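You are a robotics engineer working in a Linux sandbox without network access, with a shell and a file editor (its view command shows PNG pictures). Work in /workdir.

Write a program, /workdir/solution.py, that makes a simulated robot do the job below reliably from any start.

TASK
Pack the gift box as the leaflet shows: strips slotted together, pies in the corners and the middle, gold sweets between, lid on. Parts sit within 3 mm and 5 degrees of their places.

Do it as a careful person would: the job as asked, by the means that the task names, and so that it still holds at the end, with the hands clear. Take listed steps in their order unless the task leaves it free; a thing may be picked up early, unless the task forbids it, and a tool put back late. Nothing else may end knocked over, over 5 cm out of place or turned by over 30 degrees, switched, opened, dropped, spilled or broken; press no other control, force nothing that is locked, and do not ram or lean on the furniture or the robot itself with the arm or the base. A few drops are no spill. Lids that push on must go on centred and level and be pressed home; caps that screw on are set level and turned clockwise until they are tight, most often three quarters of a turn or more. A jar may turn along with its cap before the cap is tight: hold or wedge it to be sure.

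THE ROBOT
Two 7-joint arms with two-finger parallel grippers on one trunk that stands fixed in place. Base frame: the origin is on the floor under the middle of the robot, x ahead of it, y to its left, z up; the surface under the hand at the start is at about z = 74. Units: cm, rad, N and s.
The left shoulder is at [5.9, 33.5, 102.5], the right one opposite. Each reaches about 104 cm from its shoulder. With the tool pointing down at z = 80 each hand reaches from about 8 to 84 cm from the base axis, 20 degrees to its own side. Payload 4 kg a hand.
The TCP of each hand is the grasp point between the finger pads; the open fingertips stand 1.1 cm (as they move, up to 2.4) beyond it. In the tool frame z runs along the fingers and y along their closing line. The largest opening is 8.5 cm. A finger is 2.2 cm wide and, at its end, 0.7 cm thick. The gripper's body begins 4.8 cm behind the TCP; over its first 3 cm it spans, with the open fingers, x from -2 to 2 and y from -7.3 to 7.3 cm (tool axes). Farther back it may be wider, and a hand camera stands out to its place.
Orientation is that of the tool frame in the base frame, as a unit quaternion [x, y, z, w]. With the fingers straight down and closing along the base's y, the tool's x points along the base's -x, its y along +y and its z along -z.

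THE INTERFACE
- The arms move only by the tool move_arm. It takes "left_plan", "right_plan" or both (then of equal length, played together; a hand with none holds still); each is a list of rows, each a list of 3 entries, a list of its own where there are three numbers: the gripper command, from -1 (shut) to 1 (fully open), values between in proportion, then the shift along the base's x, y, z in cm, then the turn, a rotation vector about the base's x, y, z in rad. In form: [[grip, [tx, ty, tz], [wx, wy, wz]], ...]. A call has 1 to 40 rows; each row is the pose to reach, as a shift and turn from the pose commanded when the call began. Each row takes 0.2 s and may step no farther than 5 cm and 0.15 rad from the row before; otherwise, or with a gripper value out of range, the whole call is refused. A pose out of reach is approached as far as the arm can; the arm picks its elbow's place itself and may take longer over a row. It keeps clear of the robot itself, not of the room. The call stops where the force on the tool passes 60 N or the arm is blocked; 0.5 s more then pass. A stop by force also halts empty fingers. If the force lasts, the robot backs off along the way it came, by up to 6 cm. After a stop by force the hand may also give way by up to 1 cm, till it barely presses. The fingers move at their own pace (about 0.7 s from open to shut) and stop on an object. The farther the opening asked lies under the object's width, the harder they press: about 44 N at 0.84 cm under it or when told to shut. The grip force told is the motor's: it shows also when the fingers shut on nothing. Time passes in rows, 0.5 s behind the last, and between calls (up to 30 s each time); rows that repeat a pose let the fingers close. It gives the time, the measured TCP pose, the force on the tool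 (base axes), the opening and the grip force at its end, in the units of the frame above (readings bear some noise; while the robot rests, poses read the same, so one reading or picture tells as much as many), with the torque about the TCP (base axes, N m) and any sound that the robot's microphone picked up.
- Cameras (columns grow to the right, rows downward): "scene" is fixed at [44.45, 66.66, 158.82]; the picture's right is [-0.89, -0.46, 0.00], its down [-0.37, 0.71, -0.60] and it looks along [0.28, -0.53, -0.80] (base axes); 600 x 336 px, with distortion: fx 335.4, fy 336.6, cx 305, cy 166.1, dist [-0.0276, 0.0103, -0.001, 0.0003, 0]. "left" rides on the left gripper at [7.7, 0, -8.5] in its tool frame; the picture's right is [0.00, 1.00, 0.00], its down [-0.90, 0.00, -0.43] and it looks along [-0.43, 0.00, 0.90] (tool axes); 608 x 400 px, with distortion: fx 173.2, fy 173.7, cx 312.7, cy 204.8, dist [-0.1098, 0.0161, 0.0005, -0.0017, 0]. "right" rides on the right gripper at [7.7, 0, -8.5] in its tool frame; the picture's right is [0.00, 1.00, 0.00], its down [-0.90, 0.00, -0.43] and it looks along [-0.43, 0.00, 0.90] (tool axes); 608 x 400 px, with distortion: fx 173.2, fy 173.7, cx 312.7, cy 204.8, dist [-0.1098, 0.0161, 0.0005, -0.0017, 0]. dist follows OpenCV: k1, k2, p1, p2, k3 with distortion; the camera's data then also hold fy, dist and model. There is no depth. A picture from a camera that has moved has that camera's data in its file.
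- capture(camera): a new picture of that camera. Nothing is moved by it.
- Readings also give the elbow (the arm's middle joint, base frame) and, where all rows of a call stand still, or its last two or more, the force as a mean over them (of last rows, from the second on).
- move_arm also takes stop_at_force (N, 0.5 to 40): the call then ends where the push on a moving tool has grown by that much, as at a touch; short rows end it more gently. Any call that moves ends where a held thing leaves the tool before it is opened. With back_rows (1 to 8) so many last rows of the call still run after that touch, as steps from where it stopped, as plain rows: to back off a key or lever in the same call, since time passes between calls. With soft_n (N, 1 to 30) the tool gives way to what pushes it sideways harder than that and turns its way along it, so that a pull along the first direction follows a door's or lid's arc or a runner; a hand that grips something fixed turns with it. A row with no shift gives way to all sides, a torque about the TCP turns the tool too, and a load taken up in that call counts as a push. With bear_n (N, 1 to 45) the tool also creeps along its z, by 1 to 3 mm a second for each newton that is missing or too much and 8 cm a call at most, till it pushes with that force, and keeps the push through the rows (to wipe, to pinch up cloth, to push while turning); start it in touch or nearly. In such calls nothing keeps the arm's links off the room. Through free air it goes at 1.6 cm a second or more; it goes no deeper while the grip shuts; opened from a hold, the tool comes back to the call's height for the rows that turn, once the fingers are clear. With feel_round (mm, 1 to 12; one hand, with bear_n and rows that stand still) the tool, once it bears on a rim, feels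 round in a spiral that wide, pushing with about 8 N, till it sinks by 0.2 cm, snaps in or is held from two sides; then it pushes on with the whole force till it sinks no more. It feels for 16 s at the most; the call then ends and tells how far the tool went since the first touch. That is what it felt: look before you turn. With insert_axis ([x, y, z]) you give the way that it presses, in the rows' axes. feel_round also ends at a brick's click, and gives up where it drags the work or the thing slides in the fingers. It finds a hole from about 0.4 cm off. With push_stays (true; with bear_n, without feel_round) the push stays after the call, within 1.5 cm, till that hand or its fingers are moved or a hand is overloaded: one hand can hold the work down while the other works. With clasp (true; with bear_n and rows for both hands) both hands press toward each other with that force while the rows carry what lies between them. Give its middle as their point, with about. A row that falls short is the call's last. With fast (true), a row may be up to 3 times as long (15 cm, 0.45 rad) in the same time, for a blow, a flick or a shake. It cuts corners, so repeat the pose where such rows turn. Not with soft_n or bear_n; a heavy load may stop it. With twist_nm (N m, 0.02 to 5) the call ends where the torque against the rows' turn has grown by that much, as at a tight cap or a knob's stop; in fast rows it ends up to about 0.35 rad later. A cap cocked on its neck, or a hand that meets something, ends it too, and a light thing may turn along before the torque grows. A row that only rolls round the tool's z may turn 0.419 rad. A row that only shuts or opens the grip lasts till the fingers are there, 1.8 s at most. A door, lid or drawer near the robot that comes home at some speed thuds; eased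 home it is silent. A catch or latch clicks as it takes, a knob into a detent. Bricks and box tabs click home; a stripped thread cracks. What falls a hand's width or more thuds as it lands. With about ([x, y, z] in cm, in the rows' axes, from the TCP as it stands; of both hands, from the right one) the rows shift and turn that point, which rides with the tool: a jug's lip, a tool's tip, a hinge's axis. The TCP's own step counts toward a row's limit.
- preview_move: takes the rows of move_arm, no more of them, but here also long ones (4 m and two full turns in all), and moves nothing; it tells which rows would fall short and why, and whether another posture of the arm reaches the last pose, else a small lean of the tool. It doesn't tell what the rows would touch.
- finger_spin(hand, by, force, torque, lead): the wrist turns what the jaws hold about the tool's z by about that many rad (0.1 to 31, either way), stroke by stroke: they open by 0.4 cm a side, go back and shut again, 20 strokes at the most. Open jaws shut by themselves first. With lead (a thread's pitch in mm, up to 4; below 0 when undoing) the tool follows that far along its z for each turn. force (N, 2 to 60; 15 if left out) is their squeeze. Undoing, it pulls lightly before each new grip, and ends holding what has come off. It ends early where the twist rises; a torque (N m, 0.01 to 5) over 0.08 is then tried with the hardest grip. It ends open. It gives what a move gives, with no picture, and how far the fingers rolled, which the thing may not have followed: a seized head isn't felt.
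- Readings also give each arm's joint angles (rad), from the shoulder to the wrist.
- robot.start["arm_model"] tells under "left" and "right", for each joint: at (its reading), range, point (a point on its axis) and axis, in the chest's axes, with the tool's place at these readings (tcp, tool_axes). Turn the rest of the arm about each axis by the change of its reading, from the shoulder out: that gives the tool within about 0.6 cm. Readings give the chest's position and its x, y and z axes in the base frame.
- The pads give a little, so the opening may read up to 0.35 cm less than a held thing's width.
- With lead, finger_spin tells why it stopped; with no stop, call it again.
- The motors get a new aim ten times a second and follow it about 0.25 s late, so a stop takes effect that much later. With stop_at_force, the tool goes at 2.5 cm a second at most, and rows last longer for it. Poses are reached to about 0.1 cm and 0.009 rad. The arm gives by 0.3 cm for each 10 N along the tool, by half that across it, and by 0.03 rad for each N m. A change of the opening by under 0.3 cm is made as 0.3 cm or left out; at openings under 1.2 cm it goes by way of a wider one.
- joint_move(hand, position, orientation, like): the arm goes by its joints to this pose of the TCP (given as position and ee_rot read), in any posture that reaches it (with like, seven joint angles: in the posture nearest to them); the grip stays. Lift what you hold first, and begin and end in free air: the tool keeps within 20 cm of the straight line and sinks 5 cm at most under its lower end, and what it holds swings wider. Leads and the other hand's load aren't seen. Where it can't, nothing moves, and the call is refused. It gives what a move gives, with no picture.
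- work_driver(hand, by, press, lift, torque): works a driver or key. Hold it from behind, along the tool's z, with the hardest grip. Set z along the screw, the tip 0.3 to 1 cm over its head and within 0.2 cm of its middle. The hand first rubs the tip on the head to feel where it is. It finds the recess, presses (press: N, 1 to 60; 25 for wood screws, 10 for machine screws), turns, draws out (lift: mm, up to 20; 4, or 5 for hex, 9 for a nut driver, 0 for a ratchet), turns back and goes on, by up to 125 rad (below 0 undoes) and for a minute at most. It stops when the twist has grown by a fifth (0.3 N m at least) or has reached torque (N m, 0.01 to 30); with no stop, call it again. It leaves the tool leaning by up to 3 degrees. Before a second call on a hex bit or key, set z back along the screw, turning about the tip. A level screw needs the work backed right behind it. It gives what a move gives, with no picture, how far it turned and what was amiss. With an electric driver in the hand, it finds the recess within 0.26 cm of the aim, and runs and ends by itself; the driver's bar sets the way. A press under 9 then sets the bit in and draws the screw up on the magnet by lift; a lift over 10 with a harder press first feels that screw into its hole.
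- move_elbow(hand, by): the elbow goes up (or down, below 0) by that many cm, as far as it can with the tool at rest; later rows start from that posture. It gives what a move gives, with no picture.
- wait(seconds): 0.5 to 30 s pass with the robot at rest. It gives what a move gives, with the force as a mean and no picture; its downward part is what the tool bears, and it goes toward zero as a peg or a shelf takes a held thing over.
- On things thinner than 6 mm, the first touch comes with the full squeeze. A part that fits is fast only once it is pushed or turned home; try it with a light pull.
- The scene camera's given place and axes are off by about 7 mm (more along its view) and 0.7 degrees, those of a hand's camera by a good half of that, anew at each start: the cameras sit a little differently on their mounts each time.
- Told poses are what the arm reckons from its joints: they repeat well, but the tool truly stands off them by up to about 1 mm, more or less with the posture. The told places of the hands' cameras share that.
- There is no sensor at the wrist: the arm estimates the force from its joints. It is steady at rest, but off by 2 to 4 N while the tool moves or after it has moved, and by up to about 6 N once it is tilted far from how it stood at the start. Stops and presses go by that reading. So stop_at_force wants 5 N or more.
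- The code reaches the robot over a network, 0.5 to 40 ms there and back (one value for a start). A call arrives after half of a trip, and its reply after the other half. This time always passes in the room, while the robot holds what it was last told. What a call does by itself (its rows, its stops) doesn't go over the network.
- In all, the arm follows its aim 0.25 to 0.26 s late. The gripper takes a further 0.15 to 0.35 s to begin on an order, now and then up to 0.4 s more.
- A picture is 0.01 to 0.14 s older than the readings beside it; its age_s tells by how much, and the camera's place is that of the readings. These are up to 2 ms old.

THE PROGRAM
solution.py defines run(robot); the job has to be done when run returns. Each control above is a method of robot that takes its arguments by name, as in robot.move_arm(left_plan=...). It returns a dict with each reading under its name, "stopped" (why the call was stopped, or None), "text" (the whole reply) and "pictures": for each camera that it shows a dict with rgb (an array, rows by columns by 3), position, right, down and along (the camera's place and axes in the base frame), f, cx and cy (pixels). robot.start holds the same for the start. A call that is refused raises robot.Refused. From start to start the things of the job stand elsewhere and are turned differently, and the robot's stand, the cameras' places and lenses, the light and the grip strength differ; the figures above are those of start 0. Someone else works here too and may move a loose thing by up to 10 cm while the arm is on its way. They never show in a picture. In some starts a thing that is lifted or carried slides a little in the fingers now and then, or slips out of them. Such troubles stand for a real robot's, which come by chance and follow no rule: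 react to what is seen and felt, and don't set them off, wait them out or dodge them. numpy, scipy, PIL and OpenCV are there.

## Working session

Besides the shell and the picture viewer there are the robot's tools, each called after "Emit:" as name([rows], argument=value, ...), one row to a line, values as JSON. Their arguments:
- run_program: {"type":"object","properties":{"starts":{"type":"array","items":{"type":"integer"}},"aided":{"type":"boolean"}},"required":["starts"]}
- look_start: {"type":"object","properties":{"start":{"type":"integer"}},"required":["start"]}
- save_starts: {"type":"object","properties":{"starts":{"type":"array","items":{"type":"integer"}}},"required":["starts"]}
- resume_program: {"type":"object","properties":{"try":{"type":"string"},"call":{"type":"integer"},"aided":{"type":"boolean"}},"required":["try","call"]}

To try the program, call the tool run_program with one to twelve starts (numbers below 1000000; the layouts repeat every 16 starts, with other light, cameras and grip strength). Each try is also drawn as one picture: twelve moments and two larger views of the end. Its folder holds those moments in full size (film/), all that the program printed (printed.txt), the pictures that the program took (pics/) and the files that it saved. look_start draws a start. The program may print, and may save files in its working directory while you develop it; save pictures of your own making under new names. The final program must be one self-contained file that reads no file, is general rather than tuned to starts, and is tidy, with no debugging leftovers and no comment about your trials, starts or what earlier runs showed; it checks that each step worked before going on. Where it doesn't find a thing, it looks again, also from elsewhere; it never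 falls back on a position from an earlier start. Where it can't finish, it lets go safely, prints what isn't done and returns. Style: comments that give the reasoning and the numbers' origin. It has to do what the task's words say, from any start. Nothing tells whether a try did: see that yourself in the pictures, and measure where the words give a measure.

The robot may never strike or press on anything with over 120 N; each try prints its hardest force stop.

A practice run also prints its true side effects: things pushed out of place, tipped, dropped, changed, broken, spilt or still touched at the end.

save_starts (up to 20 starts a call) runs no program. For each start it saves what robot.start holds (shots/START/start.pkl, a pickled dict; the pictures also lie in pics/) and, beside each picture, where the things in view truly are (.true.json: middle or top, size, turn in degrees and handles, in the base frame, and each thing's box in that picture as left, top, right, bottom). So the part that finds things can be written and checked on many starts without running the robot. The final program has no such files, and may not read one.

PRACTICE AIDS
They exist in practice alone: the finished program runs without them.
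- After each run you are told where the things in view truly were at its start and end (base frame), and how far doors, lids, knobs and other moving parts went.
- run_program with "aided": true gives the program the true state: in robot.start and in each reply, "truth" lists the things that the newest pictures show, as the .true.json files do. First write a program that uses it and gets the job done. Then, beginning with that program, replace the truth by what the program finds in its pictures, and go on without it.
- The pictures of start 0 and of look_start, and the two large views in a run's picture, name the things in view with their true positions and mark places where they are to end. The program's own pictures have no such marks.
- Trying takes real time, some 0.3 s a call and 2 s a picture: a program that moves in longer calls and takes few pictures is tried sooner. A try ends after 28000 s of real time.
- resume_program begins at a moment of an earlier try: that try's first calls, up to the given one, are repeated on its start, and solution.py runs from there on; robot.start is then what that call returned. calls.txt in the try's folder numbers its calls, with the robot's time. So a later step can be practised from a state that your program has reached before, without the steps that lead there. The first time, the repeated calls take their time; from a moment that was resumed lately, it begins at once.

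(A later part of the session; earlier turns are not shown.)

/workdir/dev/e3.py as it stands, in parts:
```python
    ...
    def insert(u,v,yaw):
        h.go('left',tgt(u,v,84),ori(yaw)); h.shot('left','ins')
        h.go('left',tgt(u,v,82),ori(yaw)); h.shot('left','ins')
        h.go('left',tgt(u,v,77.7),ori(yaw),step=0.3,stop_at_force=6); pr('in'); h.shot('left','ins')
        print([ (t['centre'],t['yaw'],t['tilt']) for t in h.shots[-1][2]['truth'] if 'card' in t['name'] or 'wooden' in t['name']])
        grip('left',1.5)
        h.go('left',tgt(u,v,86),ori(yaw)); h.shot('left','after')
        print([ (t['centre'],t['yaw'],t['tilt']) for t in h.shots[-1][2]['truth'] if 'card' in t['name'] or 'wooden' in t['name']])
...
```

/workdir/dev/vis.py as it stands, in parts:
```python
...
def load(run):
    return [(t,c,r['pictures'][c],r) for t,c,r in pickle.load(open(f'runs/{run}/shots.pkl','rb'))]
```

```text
go right [62.8 -7.2 86. ] -> [62.78 -7.48 85.99] err [-0.02 -0.28 -0.01] [-0.     0.002 -0.005] None [0.6, 0.7, 0.2] 5.04 [] 40.7

start 12: the program ran to its end; ended at 39 s after 37 calls; force stops 0; side effects: none; picture: runs/011_start12/film.png
truly, at the start (base frame, cm): wooden gift box middle [76.6, 13.0, 76.1], turned -87.0 degrees; slotted card strip middle [52.7, 34.2, 75.7], turned -78.0 degrees; slotted card strip middle [56.2, 35.0, 75.7], turned -78.0 degrees; slotted card strip middle [59.7, 35.7, 75.7], turned -78.0 degrees; slotted card strip middle [63.2, 36.5, 75.7], turned -78.0 degrees; little pie middle [56.0, -6.1, 76.2], turned -98.0 degrees; foil wrapped sweet middle [61.1, -21.3, 76.1], turned -61.0 degrees; little pie middle [55.0, -13.2, 76.2], turned -24.0 degrees; foil wrapped sweet middle [70.2, -8.1, 76.1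], turned 13.0 degrees; little pie middle [53.9, -20.3, 76.2], turned 50.0 degrees; foil wrapped sweet middle [69.2, -15.2, 76.1], turned 87.0 degrees; little pie middle [63.1, -7.1, 76.2], turned 124.0 degrees; foil wrapped sweet middle [68.2, -22.4, 76.1], turned 161.0 degrees; little pie middle [62.1, -14.2, 76.2], turned -162.0 degrees; gift box lid middle [82.8, 42.3, 75.5], turned -119.0 degrees; slate board middle [62.1, -14.2, 74.4], turned -98.0 degrees
truly, at the end (base frame, cm): wooden gift box middle [76.6, 13.0, 76.1], turned -87.0 degrees; slotted card strip middle [52.7, 34.2, 75.7], turned -78.0 degrees; slotted card strip middle [56.2, 35.0, 75.7], turned -78.0 degrees; slotted card strip middle [59.7, 35.7, 75.7], turned -78.0 degrees; slotted card strip middle [63.2, 36.5, 75.7], turned -78.0 degrees; little pie middle [56.0, -6.1, 76.2], turned -98.0 degrees; foil wrapped sweet middle [61.1, -21.3, 76.1], turned -61.0 degrees; little pie middle [55.0, -13.2, 76.2], turned -24.0 degrees; foil wrapped sweet middle [70.2, -8.1, 76.1], turned 13.0 degrees; little pie middle [53.9, -20.3, 76.2], turned 50.0 degrees; foil wrapped sweet middle [69.2, -15.2, 76.1], turned 87.0 degrees; little pie middle [63.1, -7.1, 76.2], turned 124.0 degrees; foil wrapped sweet middle [68.2, -22.4, 76.1], turned 161.0 degrees; little pie middle [62.1, -14.2, 76.2], turned -162.0 degrees; gift box lid middle [82.8, 42.3, 75.5], turned -119.0 degrees; strip rest middle [57.9, 35.3, 74.7], turned -78.0 degrees
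> [ 52.    21.98 102.04] err [ 0.   -0.02  0.04] [ 0.004  0.004 -0.002] None [-0.4, -0.1, 0.9] 8.51 [] 1.9
go left [ 64  30 100] -> [63.95 29.97 99.97] err [-0.05 -0.03 -0.03] [-0.004  0.002 -0.001] None [1.3, -0.9, -1.1] 8.51 [] 3.3
go right [ 62 -18 100] -> [ 61.96 -18.05  99.98] err [-0.04 -0.05 -0.02] [ 0.004  0.001 -0.001] None [-0.7, 0.6, -0.8] 8.51 [] 5.2
go right [ 45.   -23.05 100.  ] -> [ 45.08 -23.02 100.01] err [0.08 0.03 0.01] [-0.002 -0.002  0.   ] None [-0.5, -0.3, -1.2] 8.51 [] 7.4
go left [72.59 14.91 90.  ] -> [72.62 14.93 89.96] err [ 0.03  0.02 -0.04] [ 0.     0.    -0.002] None [0.4, 0.1, 1.3] 8.51 [] 9.3
go left [73.08 16.85 84.  ] -> [73.06 16.78 84.  ] err [-0.02 -0.07  0.  ] [ 0.001 -0.001  0.003] None [-0.3, -0.5, 1.5] 8.51 [] 12.7
go left [56.2 35.  88. ] -> [56.13 35.08 88.01] err [-0.07  0.08  0.01] [ 0.003  0.003 -0.004] None [0.6, -0.8, 1.3] 8.51 [] 14.8
go left [52.7 34.2 82. ] -> [52.74 34.07 82.02] err [ 0.04 -0.13  0.02] [-0.003 -0.     0.006] None [0.5, -0.8, 1.9] 8.51 [] 15.7
go left [54.2 35.  86. ] -> [54.19 35.14 85.93] err [-0.01  0.14 -0.07] [-0.004 -0.002  0.001] None [-0.6, -0.6, 0.3] 8.51 [] 19.0
left hand would fall short: row 1, 2 (row 1: joint 4 at its end (1 is at the shoulder); short by 36.0 cm and 0.0 rad; another posture of the arm reaches the last pose)
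go left [60 30 95] -> [60.04 29.91 95.06] err [ 0.04 -0.09  0.06] [-0.003  0.003 -0.003] None [-1.1, -0.3, 0.0] 8.51 [] 21.9
go left [60 30 95] -> [59.97 30.02 95.02] err [-0.03  0.02  0.02] [0.002 0.002 0.002] None [0.4, -0.8, 0.6] 8.51 [] 25.4
go left [82.8 42.3 86. ] -> [82.86 42.34 85.93] err [ 0.06  0.04 -0.07] [-0.     0.004 -0.001] None [0.6, 1.6, 2.1] 8.51 [] 27.3
go left [82.8 42.3 80. ] -> [82.72 42.35 79.97] err [-0.08  0.05 -0.03] [-0.    -0.006  0.001] None [-0.5, -1.6, 0.1] 8.51 [] 28.2
go left [55 35 95] -> [54.99 34.98 95.08] err [-0.01 -0.02  0.08] [ 0.002 -0.004  0.002] None [-0.8, -0.2, 1.8] 8.51 [] 30.7
go right [ 64.09 -14.21  88.  ] -> [ 64.   -14.28  88.09] err [-0.09 -0.07  0.09] [-0.002 -0.002  0.   ] None [-0.8, -2.3, 0.3] 8.51 [] 33.4
go right [56.  -6.1 83. ] -> [56.   -6.08 82.97] err [ 0.    0.02 -0.03] [0.002 0.004 0.008] None [0.7, -1.2, -0.8] 5.04 [] 34.9
go right [ 61.1 -21.3  83. ] -> [ 61.14 -21.26  82.99] err [ 0.04  0.04 -0.01] [ 0.006  0.002 -0.004] None [1.8, -0.5, -0.9] 5.04 [] 36.4
go right [64.85  3.03 86.  ] -> [64.78  3.08 85.93] err [-0.07  0.05 -0.07] [-0.007 -0.005  0.001] None [0.3, -0.6, 0.3] 5.04 [] 38.5

start 13: the program ran to its end; ended at 37 s after 37 calls; force stops 0; side effects: none; picture: runs/011_start13/film.png
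truly, at the start (base frame, cm): wooden gift box middle [65.8, 13.5, 76.1], turned -88.0 degrees; slotted card strip middle [55.8, 37.3, 75.7], turned -92.0 degrees; slotted card strip middle [59.4, 37.2, 75.7], turned -92.0 degrees; slotted card strip middle [63.0, 37.0, 75.7], turned -92.0 degrees; slotted card strip middle [66.6, 36.9, 75.7], turned -92.0 degrees; little pie middle [61.8, -6.9, 76.2], turned -94.0 degrees; foil wrapped sweet middle [67.9, -21.8, 76.1], turned -57.0 degrees; little pie middle [61.3, -14.1, 76.2], turned -20.0 degrees; foil wrapped sweet middle [76.1, -7.9, 76.1], turned 17.0 degrees; little pie middle [60.8, -21.3, 76.2], turned 54.0 degrees; foil wrapped sweet middle [75.6, -15.1, 76.1], turned 91.0 degrees; little pie middle [68.9, -7.4, 76.2], turned 128.0 degrees; foil wrapped sweet middle [75.1, -22.3, 76.1], turned 165.0 degrees; little pie middle [68.4, -14.6, 76.2], turned -158.0 degrees; gift box lid middle [87.2, 39.4, 75.5], turned -168.0 degrees; strip rest middle [61.2, 37.1, 74.7], turned -92.0 degrees
truly, at the end (base frame, cm): wooden gift box middle [65.8, 13.5, 76.1], turned -88.0 degrees; slotted card strip middle [55.8, 37.3, 75.7], turned -92.0 degrees; slotted card strip middle [59.4, 37.2, 75.7], turned -92.0 degrees; slotted card strip middle [63.0, 37.0, 75.7], turned -92.0 degrees; slotted card strip middle [66.6, 36.9, 75.7], turned -92.0 degrees; little pie middle [61.8, -6.9, 76.2], turned -94.0 degrees; foil wrapped sweet middle [67.9, -21.8, 76.1], turned -57.0 degrees; little pie middle [61.3, -14.1, 76.2], turned -20.0 degrees; foil wrapped sweet middle [76.1, -7.9, 76.1], turned 17.0 degrees; little pie middle [60.8, -21.3, 76.2], turned 54.0 degrees; foil wrapped sweet middle [75.6, -15.1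, 76.1], turned 91.0 degrees; little pie middle [68.9, -7.4, 76.2], turned 128.0 degrees; foil wrapped sweet middle [75.1, -22.3, 76.1], turned 165.0 degrees; little pie middle [68.4, -14.6, 76.2], turned -158.0 degrees; gift box lid middle [87.2, 39.4, 75.5], turned -168.0 degrees; strip rest middle [61.2, 37.1, 74.7], turned -92.0 degrees
02] -> [ 51.99  22.01 101.96] err [-0.01  0.01 -0.04] [ 0.     0.    -0.004] None [0.5, -0.4, -0.6] 8.52 [] 2.3
go left [ 64  30 100] -> [ 63.97  29.93 100.04] err [-0.03 -0.07  0.04] [-0.001  0.008  0.002] None [-0.1, 0.3, -1.1] 8.52 [] 3.7
go right [ 62 -18 100] -> [ 62.08 -17.94  99.96] err [ 0.08  0.06 -0.04] [ 0.002  0.005 -0.002] None [0.4, 0.0, 0.3] 8.52 [] 4.9
go right [ 45.   -16.95 100.  ] -> [ 44.9  -17.03 100.03] err [-0.1  -0.08  0.03] [ 0.    -0.008 -0.002] None [2.2, -0.8, -0.2] 8.52 [] 6.5
go left [68.8 13.5 90. ] -> [68.85 13.5  89.93] err [ 0.05  0.   -0.07] [ 0.004 -0.008  0.   ] None [0.5, 1.7, -1.0] 8.52 [] 8.1
go left [65.8 16.5 84. ] -> [65.79 16.46 83.95] err [-0.01 -0.04 -0.05] [-0.    -0.003  0.004] None [0.0, -0.7, -0.8] 8.52 [] 11.4
go left [59.4 37.2 88. ] -> [59.34 37.22 88.08] err [-0.06  0.02  0.08] [-0.009 -0.003 -0.008] None [-0.6, -1.2, -1.3] 8.52 [] 13.2
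go left [55.8 37.3 82. ] -> [55.8  37.35 82.02] err [0.   0.05 0.02] [ 0.006 -0.003  0.004] None [-0.3, -0.9, -0.3] 8.52 [] 14.2
go left [57.4 37.2 86. ] -> [57.46 37.14 85.93] err [ 0.06 -0.06 -0.07] [0.004 0.002 0.001] None [1.9, 1.0, -1.1] 8.52 [] 17.5
left hand would fall short: row 1, 2 (row 1: joint 7 at its end (1 is at the shoulder); short by 40.5 cm and 0.0 rad; another posture of the arm reaches the last pose)
go left [60 30 95] -> [60.02 30.   94.99] err [ 0.02  0.   -0.01] [ 0.007 -0.001  0.   ] None [-0.8, 0.3, -1.0] 8.52 [] 20.9
go left [60 30 95] -> [59.99 29.99 95.09] err [-0.01 -0.01  0.09] [ 0.    -0.006  0.001] None [-1.2, -0.3, -1.9] 8.52 [] 24.2
go left [87.2 39.4 86. ] -> [87.2  39.46 85.94] err [ 0.    0.06 -0.06] [-0.003  0.002 -0.008] None [1.0, -1.4, -0.4] 8.52 [] 26.4
go left [87.2 39.4 80. ] -> [87.2  39.36 80.01] err [ 0.   -0.04  0.01] [0.007 0.    0.005] None [0.9, -1.3, -0.9] 8.52 [] 27.3
go left [55 35 95] -> [54.96 35.06 95.03] err [-0.04  0.06  0.03] [-0.004 -0.004 -0.001] None [0.3, -0.8, -0.8] 8.52 [] 29.9
go right [ 70.43 -14.6   88.  ] -> [ 70.42 -14.55  88.01] err [-0.01  0.05  0.01] [0.    0.006 0.   ] None [0.5, -0.8, 1.3] 8.52 [] 32.0
go right [61.8 -6.9 83. ] -> [61.77 -7.   83.06] err [-0.03 -0.1   0.06] [-0.003 -0.006  0.002] None [1.7, -0.3, -0.7] 5.04 [] 33.3
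go right [ 67.9 -21.8  83. ] -> [ 67.9  -21.74  82.96] err [ 0.    0.06 -0.04] [0.006 0.002 0.   ] None [0.7, 2.0, -0.5] 5.04 [] 34.9
go right [61.59  7.87 86.  ] -> [61.66  7.82 86.01] err [ 0.07 -0.05  0.01] [-0.006  0.001  0.003] None [1.0, -0.5, -1.0] 5.04 [] 37.1
```

```bash
cd /workdir; ls; ls dev runs; cat dev/base.py; cat dev/vis.py
```

```text
dev
pics
runs
shots
solution.py
start0
dev:
base.py
cal1.py
e1.py
e2.py
e3.py
e4.py
e5.py
e6.py
e7.py
meas1.py
meas2.py
meas3.py
mont.py
ortho.py
vis.py

runs:
002_start0
003_start1
004_start1
005_start1
006_start1
007_start1
008_start1
009_start1
010_start14
010_start7
011_start1
011_start10
011_start11
011_start12
011_start13
011_start2
011_start3
011_start4
011_start5
011_start6
011_start8
011_start9
import numpy as np, pickle
from scipy.spatial.transform import Rotation as Rot
DOWN = Rot.from_quat([0,1,0,0])
class H:
    def __init__(s, robot):
        s.r=robot; s.last=robot.start; s.grip={'left':1.0,'right':1.0}; s.shots=[]
    def pose(s,h):
        return np.array(s.last[h+'_position'],float), Rot.from_quat(s.last[h+'_ee_rot'])
    def go(s,h,p,R=None,grip=None,step=4.0,**kw):
        p0,R0=s.pose(h)
        if R is None: R=R0
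        if grip is not None: s.grip[h]=grip
        d=np.array(p,float)-p0; w=(R*R0.inv()).as_rotvec()
        n=int(max(1,np.ceil(np.linalg.norm(d)/step),np.ceil(np.linalg.norm(w)/0.12)))
        rows=[[s.grip[h],(d*(i+1)/n).tolist(),(w*(i+1)/n).tolist()] for i in range(n)]
        s.last=s.r.move_arm(**{h+'_plan':rows},**kw)
        p1,R1=s.pose(h)
        print('go',h,np.round(p,2),'->',p1,'err',np.round(p1-p,2),np.round((R1*R.inv()).as_rotvec(),3),s.last['stopped'],s.last[h+'_wrist_force'],s.last[h+'_grip_width'],list(s.last.get('pictures',{}).keys()),s.last['time'])
        return s.last
    def shot(s,cam,tag=''):
        r=s.r.capture(camera=cam)
        s.shots.append((tag,cam,r))
        return r
    def save(s):
        pickle.dump(s.shots,open('shots.pkl','wb'))
def ori(yaw=0,pitch=0,roll=0):
    return Rot.from_euler('z',yaw,degrees=True)*Rot.from_euler('y',-pitch,degrees=True)*Rot.from_euler('x',roll,degrees=True)*DOWN
def truth(robot,name):
    out=[];
    T=robot.start['truth']
    if isinstance(T,dict): T=T.get('things',T)
    return [t for t in T if name in t['name']]
import numpy as np, cv2, pickle
from scipy.spatial.transform import Rotation as Rot
from scipy.optimize import least_squares
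from scipy.ndimage import map_coordinates
class View:
    def __init__(s,p,delta=None):
        s.rgb=p['rgb']; s.p0=np.array(p['position'],float)
        M=np.array([p['right'],p['down'],p['along']],float).T
        u,_,vt=np.linalg.svd(M); s.R0=u@vt
        s.f=np.array([p['f'],p.get('fy',p['f'])]); s.c=np.array([p['cx'],p['cy']],float); s.dist=np.array(p['dist'],float)
        s.set(np.zeros(6) if delta is None else delta)
        s.img=s.rgb.astype(np.float32)
    def set(s,d):
        s.p=s.p0+s.R0@d[:3]; s.R=s.R0@Rot.from_rotvec(d[3:6]).as_matrix()
        s.ex=d[6:] if len(d)>6 else np.zeros(3)
    def project(s,P):
        q=(np.asarray(P,float)-s.p)@s.R
        z=np.maximum(q[...,2],1e-3); x=q[...,0]/z; y=q[...,1]/z
        k1,k2,p1,p2,k3=s.dist; r2=x*x+y*y
        g=1+r2*(k1+r2*(k2+r2*k3))
        xd=x*g+2*p1*x*y+p2*(r2+2*x*x); yd=y*g+p1*(r2+2*y*y)+2*p2*x*y
        return np.stack([xd,yd],-1)*s.f*(1+s.ex[0])+s.c+s.ex[1:3]
    def sample(s,uv,img=None):
        img=s.img if img is None else img
        sh=uv.shape[:-1]
        m=uv.reshape(-1,sh[-1],2).astype(np.float32)
        o=cv2.remap(img,m[...,0],m[...,1],cv2.INTER_CUBIC,borderValue=0)
        return o.reshape(sh+img.shape[2:])
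    def rect(s,o,ex,ey,xr,yr,res):
        X,Y=np.meshgrid(np.arange(xr[0],xr[1],res),np.arange(yr[1],yr[0],-res))
        P=np.array(o)+X[...,None]*np.array(ex)+Y[...,None]*np.array(ey)
        return np.clip(s.sample(s.project(P)),0,255).astype(np.uint8)
def rz(a): return Rot.from_euler('z',a).as_matrix()
def load(run):
    return [(t,c,r['pictures'][c],r) for t,c,r in pickle.load(open(f'runs/{run}/shots.pkl','rb'))]
```

```bash
cd /workdir; cat dev/e7.py; cat dev/cal1.py; cat dev/mont.py
```

```text
def g_of(w): return 2*w/8.5-1
def run(robot):
    h=H(robot); log=[]
    T={}
    def upd(r):
        for t in r.get('truth',[]): T[(t['name'],tuple(np.round(np.array(t['centre'])/2)))]=t
    upd(robot.start)
    def go(hand,p,R,**k):
        r=h.go(hand,p,R,**k); log.append((hand,p,R.as_quat(),{a:b for a,b in r.items() if a not in('pictures','truth')}))
        if np.linalg.norm(np.array(r[hand+'_position'])-p)>0.5: print(r['text'])
    def shot(c,tag):
        r=h.shot(c,tag); upd(r)
    ry=robot.start['right_position'][1]
    go('right',[52,max(ry-3,-30),102],ori(0,10)); 
    go('left',[52,22,102],ori(0,10)); shot('left','over'); shot('right','over'); shot('scene','over')
    go('left',[64,30,100],ori(0,30)); shot('left','over')
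    go('right',[62,-18,100],ori(0,15)); shot('right','over')
    go('right',[45,max(ry-3,-30),100],ori(0,0))
    def th(n): return [t for t in T.values() if n in t['name']]
    b=th('wooden')[0]; bc=np.array(b['centre'][:2])
    def reach(p,sh):
        d=np.array(p[:2])-sh; n=np.linalg.norm(d)
        return list(sh+d*min(1,69/n))+[p[2]]
    L=np.array([6,33.]); Rr=np.array([6,-33.])
    go('left',reach([bc[0]+3,bc[1],90],L),ori(0,0)); shot('left','box')
    go('left',reach([bc[0],bc[1]+3,84],L),ori(90,0)); shot('left','box')
    S=sorted(th('card'),key=lambda t:t['centre'][0])
    go('left',reach(S[1]['centre'][:2]+[88],L),ori(S[0]['yaw']+180,0)); shot('left','strip')
    go('left',reach(S[0]['centre'][:2]+[82],L),ori(S[0]['yaw']+180,0)); shot('left','strip')
    go('left',reach([S[1]['centre'][0]-2,S[1]['centre'][1],86],L),ori(S[0]['yaw']+90,0)); shot('left','stripside')
    l=th('lid')
    if l:
        lc=np.array(l[0]['centre'][:2]); d=lc-L; n=np.linalg.norm(d); az=np.degrees(np.arctan2(d[1],d[0]))
        tl=float(np.degrees(np.arcsin(np.clip((n-69)/31,0,0.9))))
        print(robot.preview_move(left_plan=[[1,[60,0,0],[0,0,0]],[1,[0,0,0],[0,0,-2.5]]])["text"][:1500])
        go('left',[60,30,95],ori(90,0)); go('left',[60,30,95],ori(az+180,0))
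        go('left',list(lc)+[86],ori(az+180,-tl)); shot('left','lid')
        go('left',list(lc)+[80],ori(az+180,-tl)); shot('left','lid')
        go('left',[55,35,95],ori(az+180,0))
    P=th('pie')
    if P:
        pc=np.mean([t['centre'][:2] for t in P+th('sweet')],0)
        go('right',reach([pc[0]+2,pc[1],88],Rr),ori(0,0)); shot('right','tray')
        P=[t for t in h.shots[-1][2]['truth'] if 'pie' in t['name']] or P
        go('right',reach(P[0]['centre'][:2]+[83],Rr),ori(10,0),grip=g_of(5)); shot('right','pie')
        Q=[t for t in h.shots[-2][2]['truth'] if 'sweet' in t['name']] or th('sweet')
        go('right',reach(Q[0]['centre'][:2]+[83],Rr),ori(0,0)); shot('right','sweet')
        go('right',reach([bc[0]-2,bc[1]-4,86],Rr),ori(20,0)); shot('right','box')
    shot('scene','end')
    h.save(); pickle.dump((log,robot.start['arm_model'],list(T.values())),open('log.pkl','wb'))
import sys; sys.path.insert(0,'dev')
from vis import *
S=load('004_start1')
V=[View(p) for t,c,p,r in S if t=='box']+[View(p) for t,c,p,r in load('003_start1') if t=='box']
def pts(x):
    t=np.linspace(-8.3,8.3,40); out=[];tan=[];nor=[]
    for k in range(4):
        R=rz(k*np.pi/2+x[2])
        out.append(np.c_[np.full_like(t,x[4]),t,0*t]@R.T+[x[0],x[1],x[3]]); nor.append(np.tile(R[:,0],(len(t),1))); tan.append(np.tile(R[:,1],(len(t),1)))
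    return np.vstack(out),np.vstack(tan),np.vstack(nor)
x=np.r_[59.3,-2.4,np.radians(-93),78.2,9.0,np.zeros(9)]
for it,w in enumerate([10,6,3,2,2]):
    obs=[]
    for v in V:
        v.set(x[5:]); P,T,N=pts(x); uv=v.project(P); t=v.project(P+0.01*T)-uv; t/=np.linalg.norm(t,axis=1)[:,None]
        n=np.c_[t[:,1],-t[:,0]]; n*=np.sign(((v.project(P+0.01*N)-uv)*n).sum(1))[:,None]
        ss=np.arange(-w,w+.01,0.25); pr=v.sample(uv[:,None]+ss[None,:,None]*n[:,None])[...,1]
        g=-(pr[:,4:]-pr[:,:-4]); i=g.argmax(1); ii=np.clip(i,1,g.shape[1]-2); a=np.arange(len(i))
        d=0.5*(g[a,ii-1]-g[a,ii+1])/(g[a,ii-1]-2*g[a,ii]+g[a,ii+1]-1e-6)
        off=ss[2:-2][ii]+0.25*d
        ok=(g[a,i]>15)&(i==ii)&(((v.p-P)*N).sum(1)<0)&(uv[:,0]>10)&(uv[:,0]<598)&(uv[:,1]>10)&(uv[:,1]<390)&(pr.min(1)>55)
        obs.append((ok,uv+off[:,None]*n,n))
    def res(y,free):
        z=x.copy(); z[free]=y; P,T,N=pts(z); r=[]
        for v,(ok,q,n) in zip(V,obs):
            v.set(z[5:]); r.append(((v.project(P[ok])-q[ok])*n[ok]).sum(1))
        return np.concatenate(r)
    free=[0,1,2,3,5,6,7,8,9,10]
    o=least_squares(res,x[free],args=(free,),loss='soft_l1',f_scale=0.3); x[free]=o.x
    print(w,len(o.fun),np.sqrt(np.mean(o.fun**2)),np.median(abs(o.fun)),x.round(4),np.degrees(x[2]))
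pickle.dump(x,open('/tmp/x1.pkl','wb'))
for free in ([0,1,2,3,4,5,6,7,8,9,10],[0,1,2,3,5,6,7,8,9,10,12,13],list(range(14))):
    o=least_squares(res,x[free],args=(free,),loss='soft_l1',f_scale=0.3); z=x.copy(); z[free]=o.x
    print(free,np.sqrt(np.mean(o.fun**2)),np.median(abs(o.fun)),z.round(4),np.degrees(z[2]))
# per-view box pose with fixed calibration
for v,(ok,q,n) in zip(V,obs):
    v.set(x[5:])
    def r1(y):
        z=x.copy(); z[:4]=y; P,T,N=pts(z); return ((v.project(P[ok])-q[ok])*n[ok]).sum(1)
    o=least_squares(r1,x[:4],loss='soft_l1',f_scale=0.3)
    print(v.p0,ok.sum(),(o.x-x[:4]).round(3),np.median(abs(o.fun)).round(3))
import sys, cv2, numpy as np
# usage: mont.py out cols scale rot files...
out,cols,scale,rot=sys.argv[1],int(sys.argv[2]),float(sys.argv[3]),int(sys.argv[4])
ims=[]
for f in sys.argv[5:]:
    im=cv2.imread(f)
    if rot: im=im[::-1,::-1].copy()
    im=cv2.resize(im,None,fx=scale,fy=scale,interpolation=cv2.INTER_CUBIC if scale>=1 else cv2.INTER_AREA)
    cv2.putText(im,f.split('/')[-1][:-4],(4,16),0,0.5,(0,255,255),1)
    ims.append(im)
h=max(i.shape[0] for i in ims); w=max(i.shape[1] for i in ims)
rows=(len(ims)+cols-1)//cols
M=np.zeros((rows*h,cols*w,3),np.uint8)
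for k,im in enumerate(ims):
    M[(k//cols)*h:(k//cols)*h+im.shape[0],(k%cols)*w:(k%cols)*w+im.shape[1]]=im
cv2.imwrite(out,M)
```

View /workdir/start0/pics/000_scene.png

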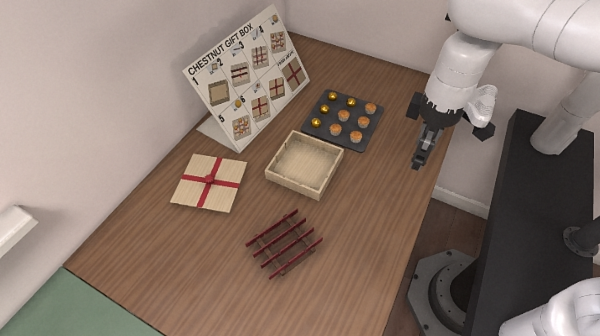

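```bash
cd /workdir; cat > /tmp/a.py <<'E'
import sys; sys.path.insert(0,'dev')
from vis import *
import glob
runs=['011_start%d'%i for i in (1,2,3,4,5,6,8,9,10,11,12,13)]+['010_start7']
for r in runs:
    S=load(r); print(r,[(t,c) for t,c,p,_ in S])
tiles=[]
for r in runs[:6]:
    S=load(r); row=[]
    for k in (0,1,3,4):
        t,c,p,_=S[k]; row.append(cv2.resize(p['rgb'][::-1,::-1],None,fx=.8,fy=.8,interpolation=cv2.INTER_AREA))
    tiles.append(np.hstack(row))
cv2.imwrite('/tmp/m.png',np.vstack(tiles)[...,::-1])
E
python3 /tmp/a.py | cut -c1-400 | head -3
```

```text
011_start1 [('over', 'left'), ('over', 'right'), ('over', 'scene'), ('over', 'left'), ('over', 'right'), ('box', 'left'), ('box', 'left'), ('strip', 'left'), ('strip', 'left'), ('stripside', 'left'), ('lid', 'left'), ('lid', 'left'), ('tray', 'right'), ('pie', 'right'), ('sweet', 'right'), ('box', 'right'), ('end', 'scene')]
011_start2 [('over', 'left'), ('over', 'right'), ('over', 'scene'), ('over', 'left'), ('over', 'right'), ('box', 'left'), ('box', 'left'), ('strip', 'left'), ('strip', 'left'), ('stripside', 'left'), ('lid', 'left'), ('lid', 'left'), ('tray', 'right'), ('pie', 'right'), ('sweet', 'right'), ('box', 'right'), ('end', 'scene')]
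011_start3 [('over', 'left'), ('over', 'right'), ('over', 'scene'), ('over', 'left'), ('over', 'right'), ('box', 'left'), ('box', 'left'), ('strip', 'left'), ('strip', 'left'), ('stripside', 'left'), ('lid', 'left'), ('lid', 'left'), ('tray', 'right'), ('pie', 'right'), ('sweet', 'right'), ('box', 'right'), ('end', 'scene')]
```

View /tmp/m.png

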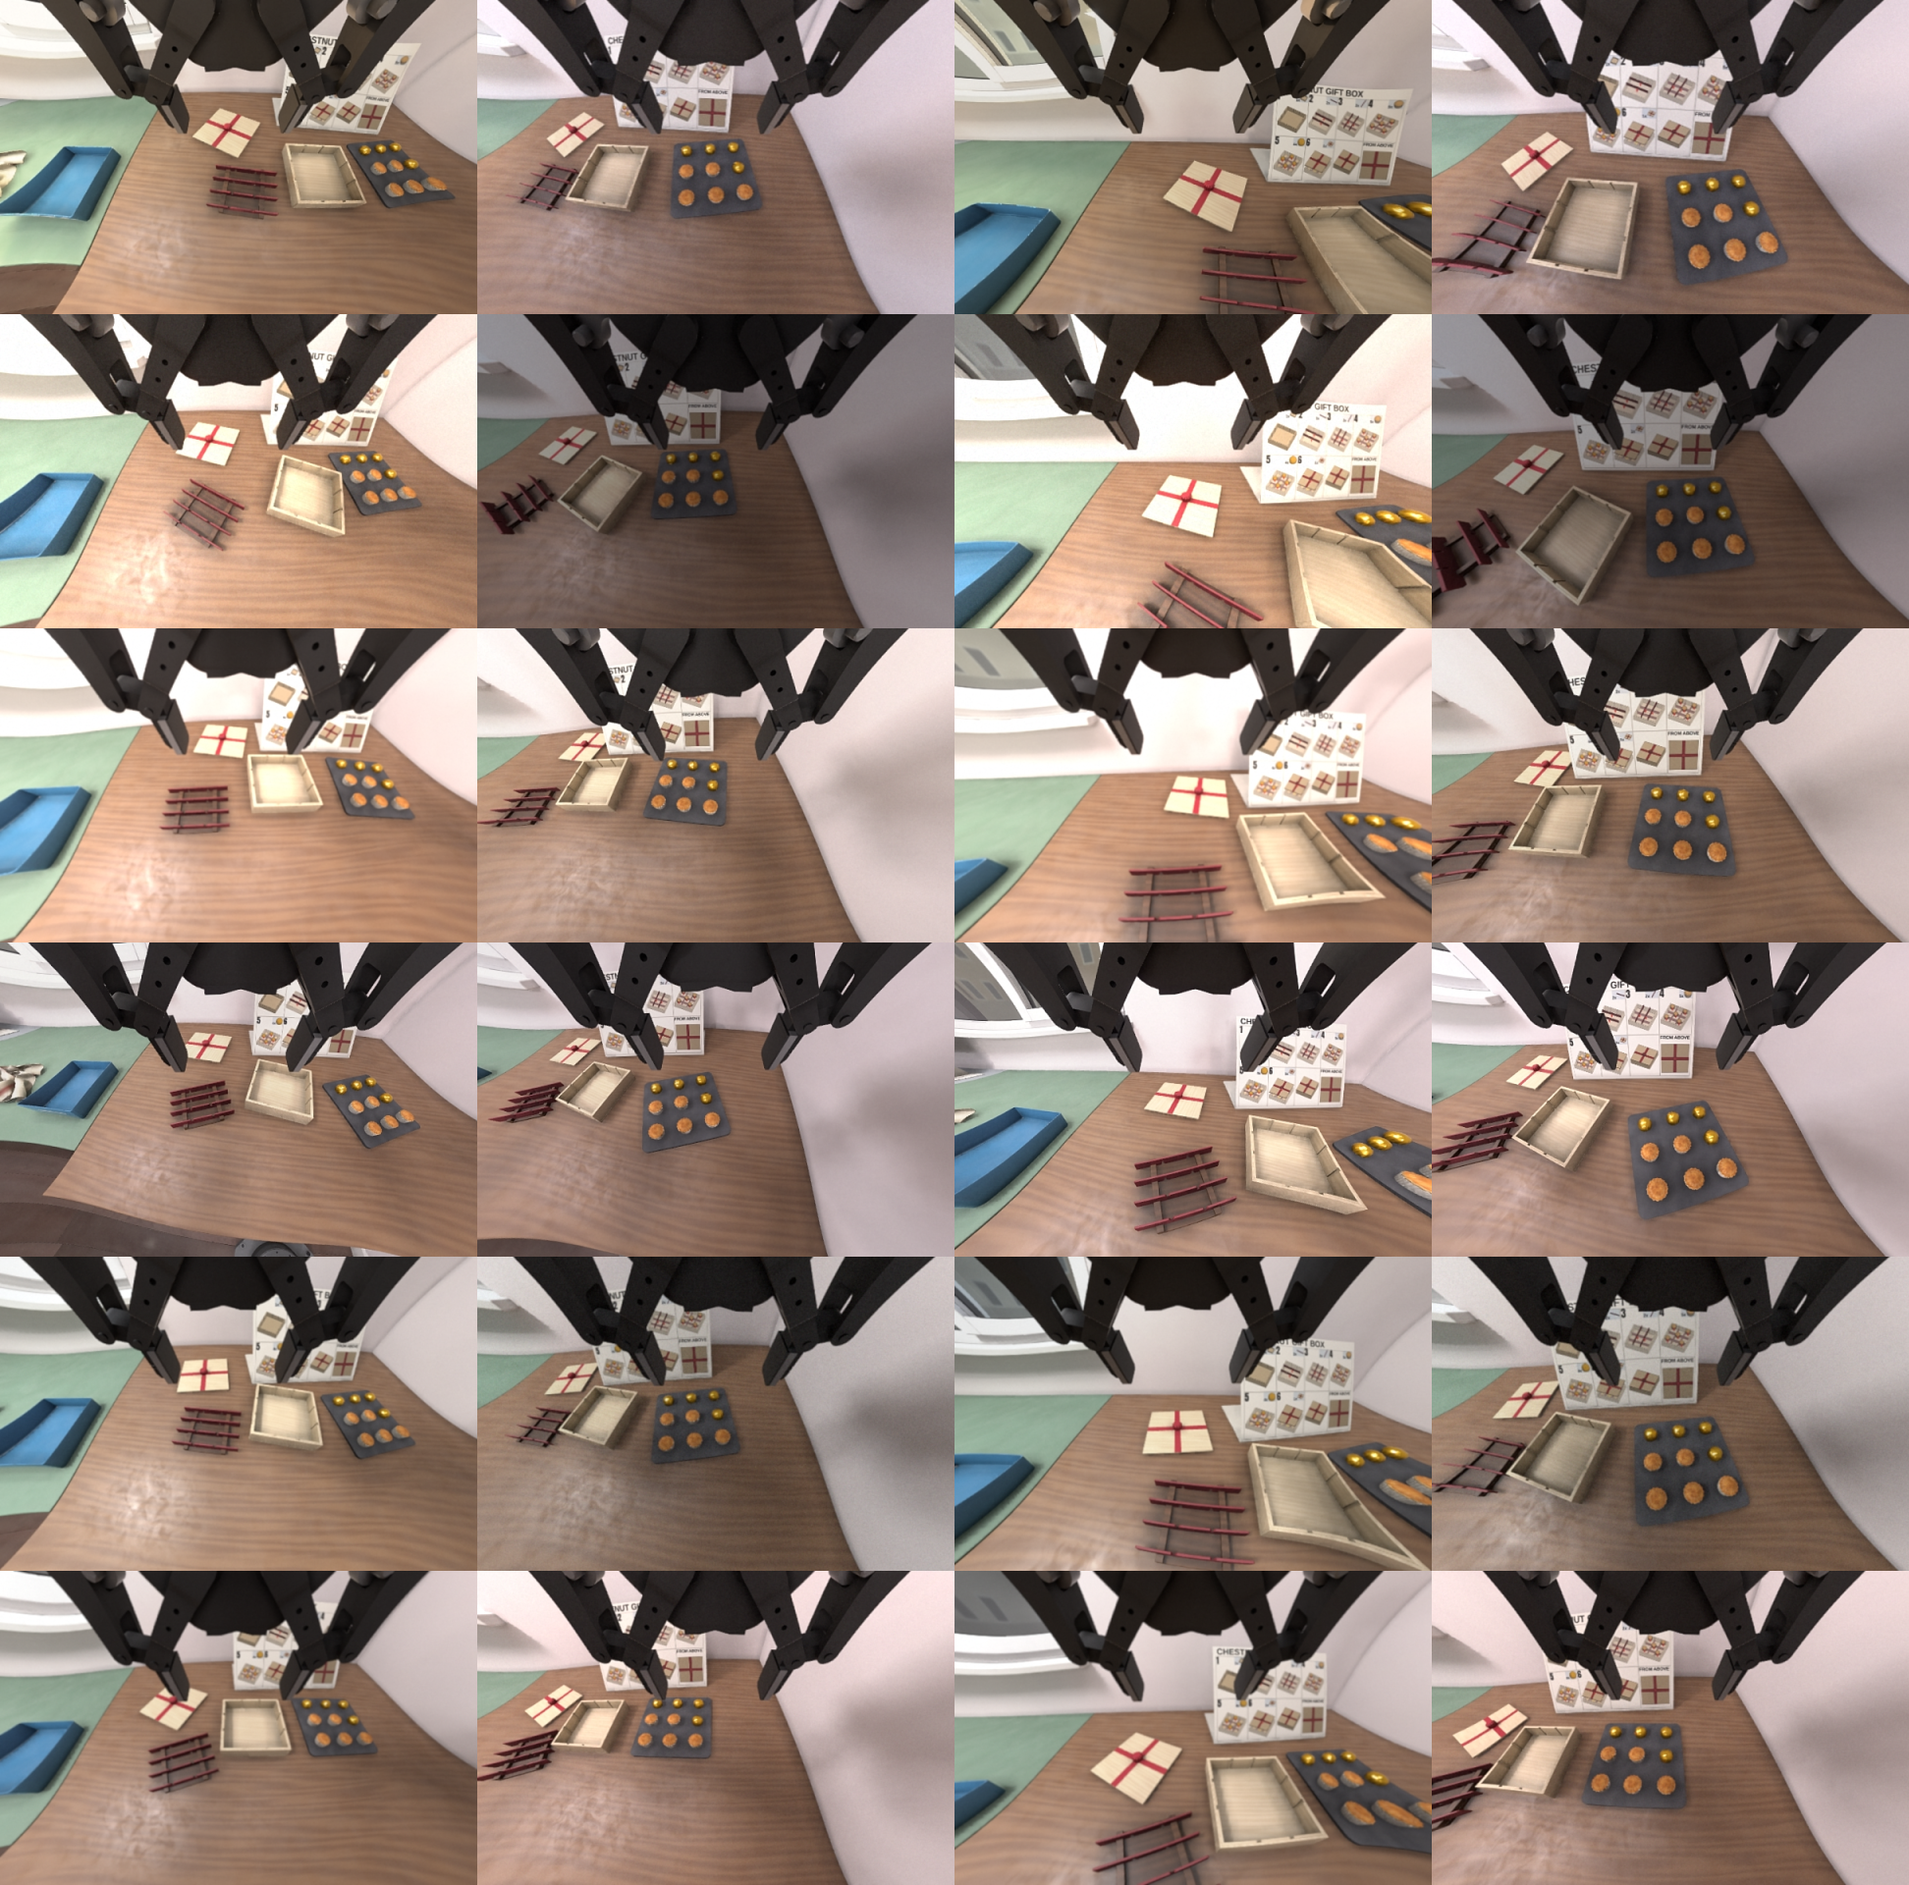

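```bash
cd /workdir; cat > /tmp/a.py <<'E'
import sys; sys.path.insert(0,'dev')
from vis import *
runs=['011_start%d'%i for i in (2,3,9,12)]
tiles=[]
for ks in ((5,6,7,8),):
  for r in runs:
    S=load(r); row=[]
    for k in ks:
        t,c,p,_=S[k]; row.append(cv2.resize(p['rgb'][::-1,::-1],None,fx=.8,fy=.8,interpolation=cv2.INTER_AREA))
    tiles.append(np.hstack(row))
cv2.imwrite('/tmp/m.png',np.vstack(tiles)[...,::-1])
tiles=[]
for ks in ((10,11,12,13),):
  for r in runs:
    S=load(r); row=[]
    for k in ks:
        t,c,p,_=S[k]; row.append(cv2.resize(p['rgb'][::-1,::-1],None,fx=.8,fy=.8,interpolation=cv2.INTER_AREA))
    tiles.append(np.hstack(row))
cv2.imwrite('/tmp/m2.png',np.vstack(tiles)[...,::-1])
E
python3 /tmp/a.py
```

```text
(no output)
```

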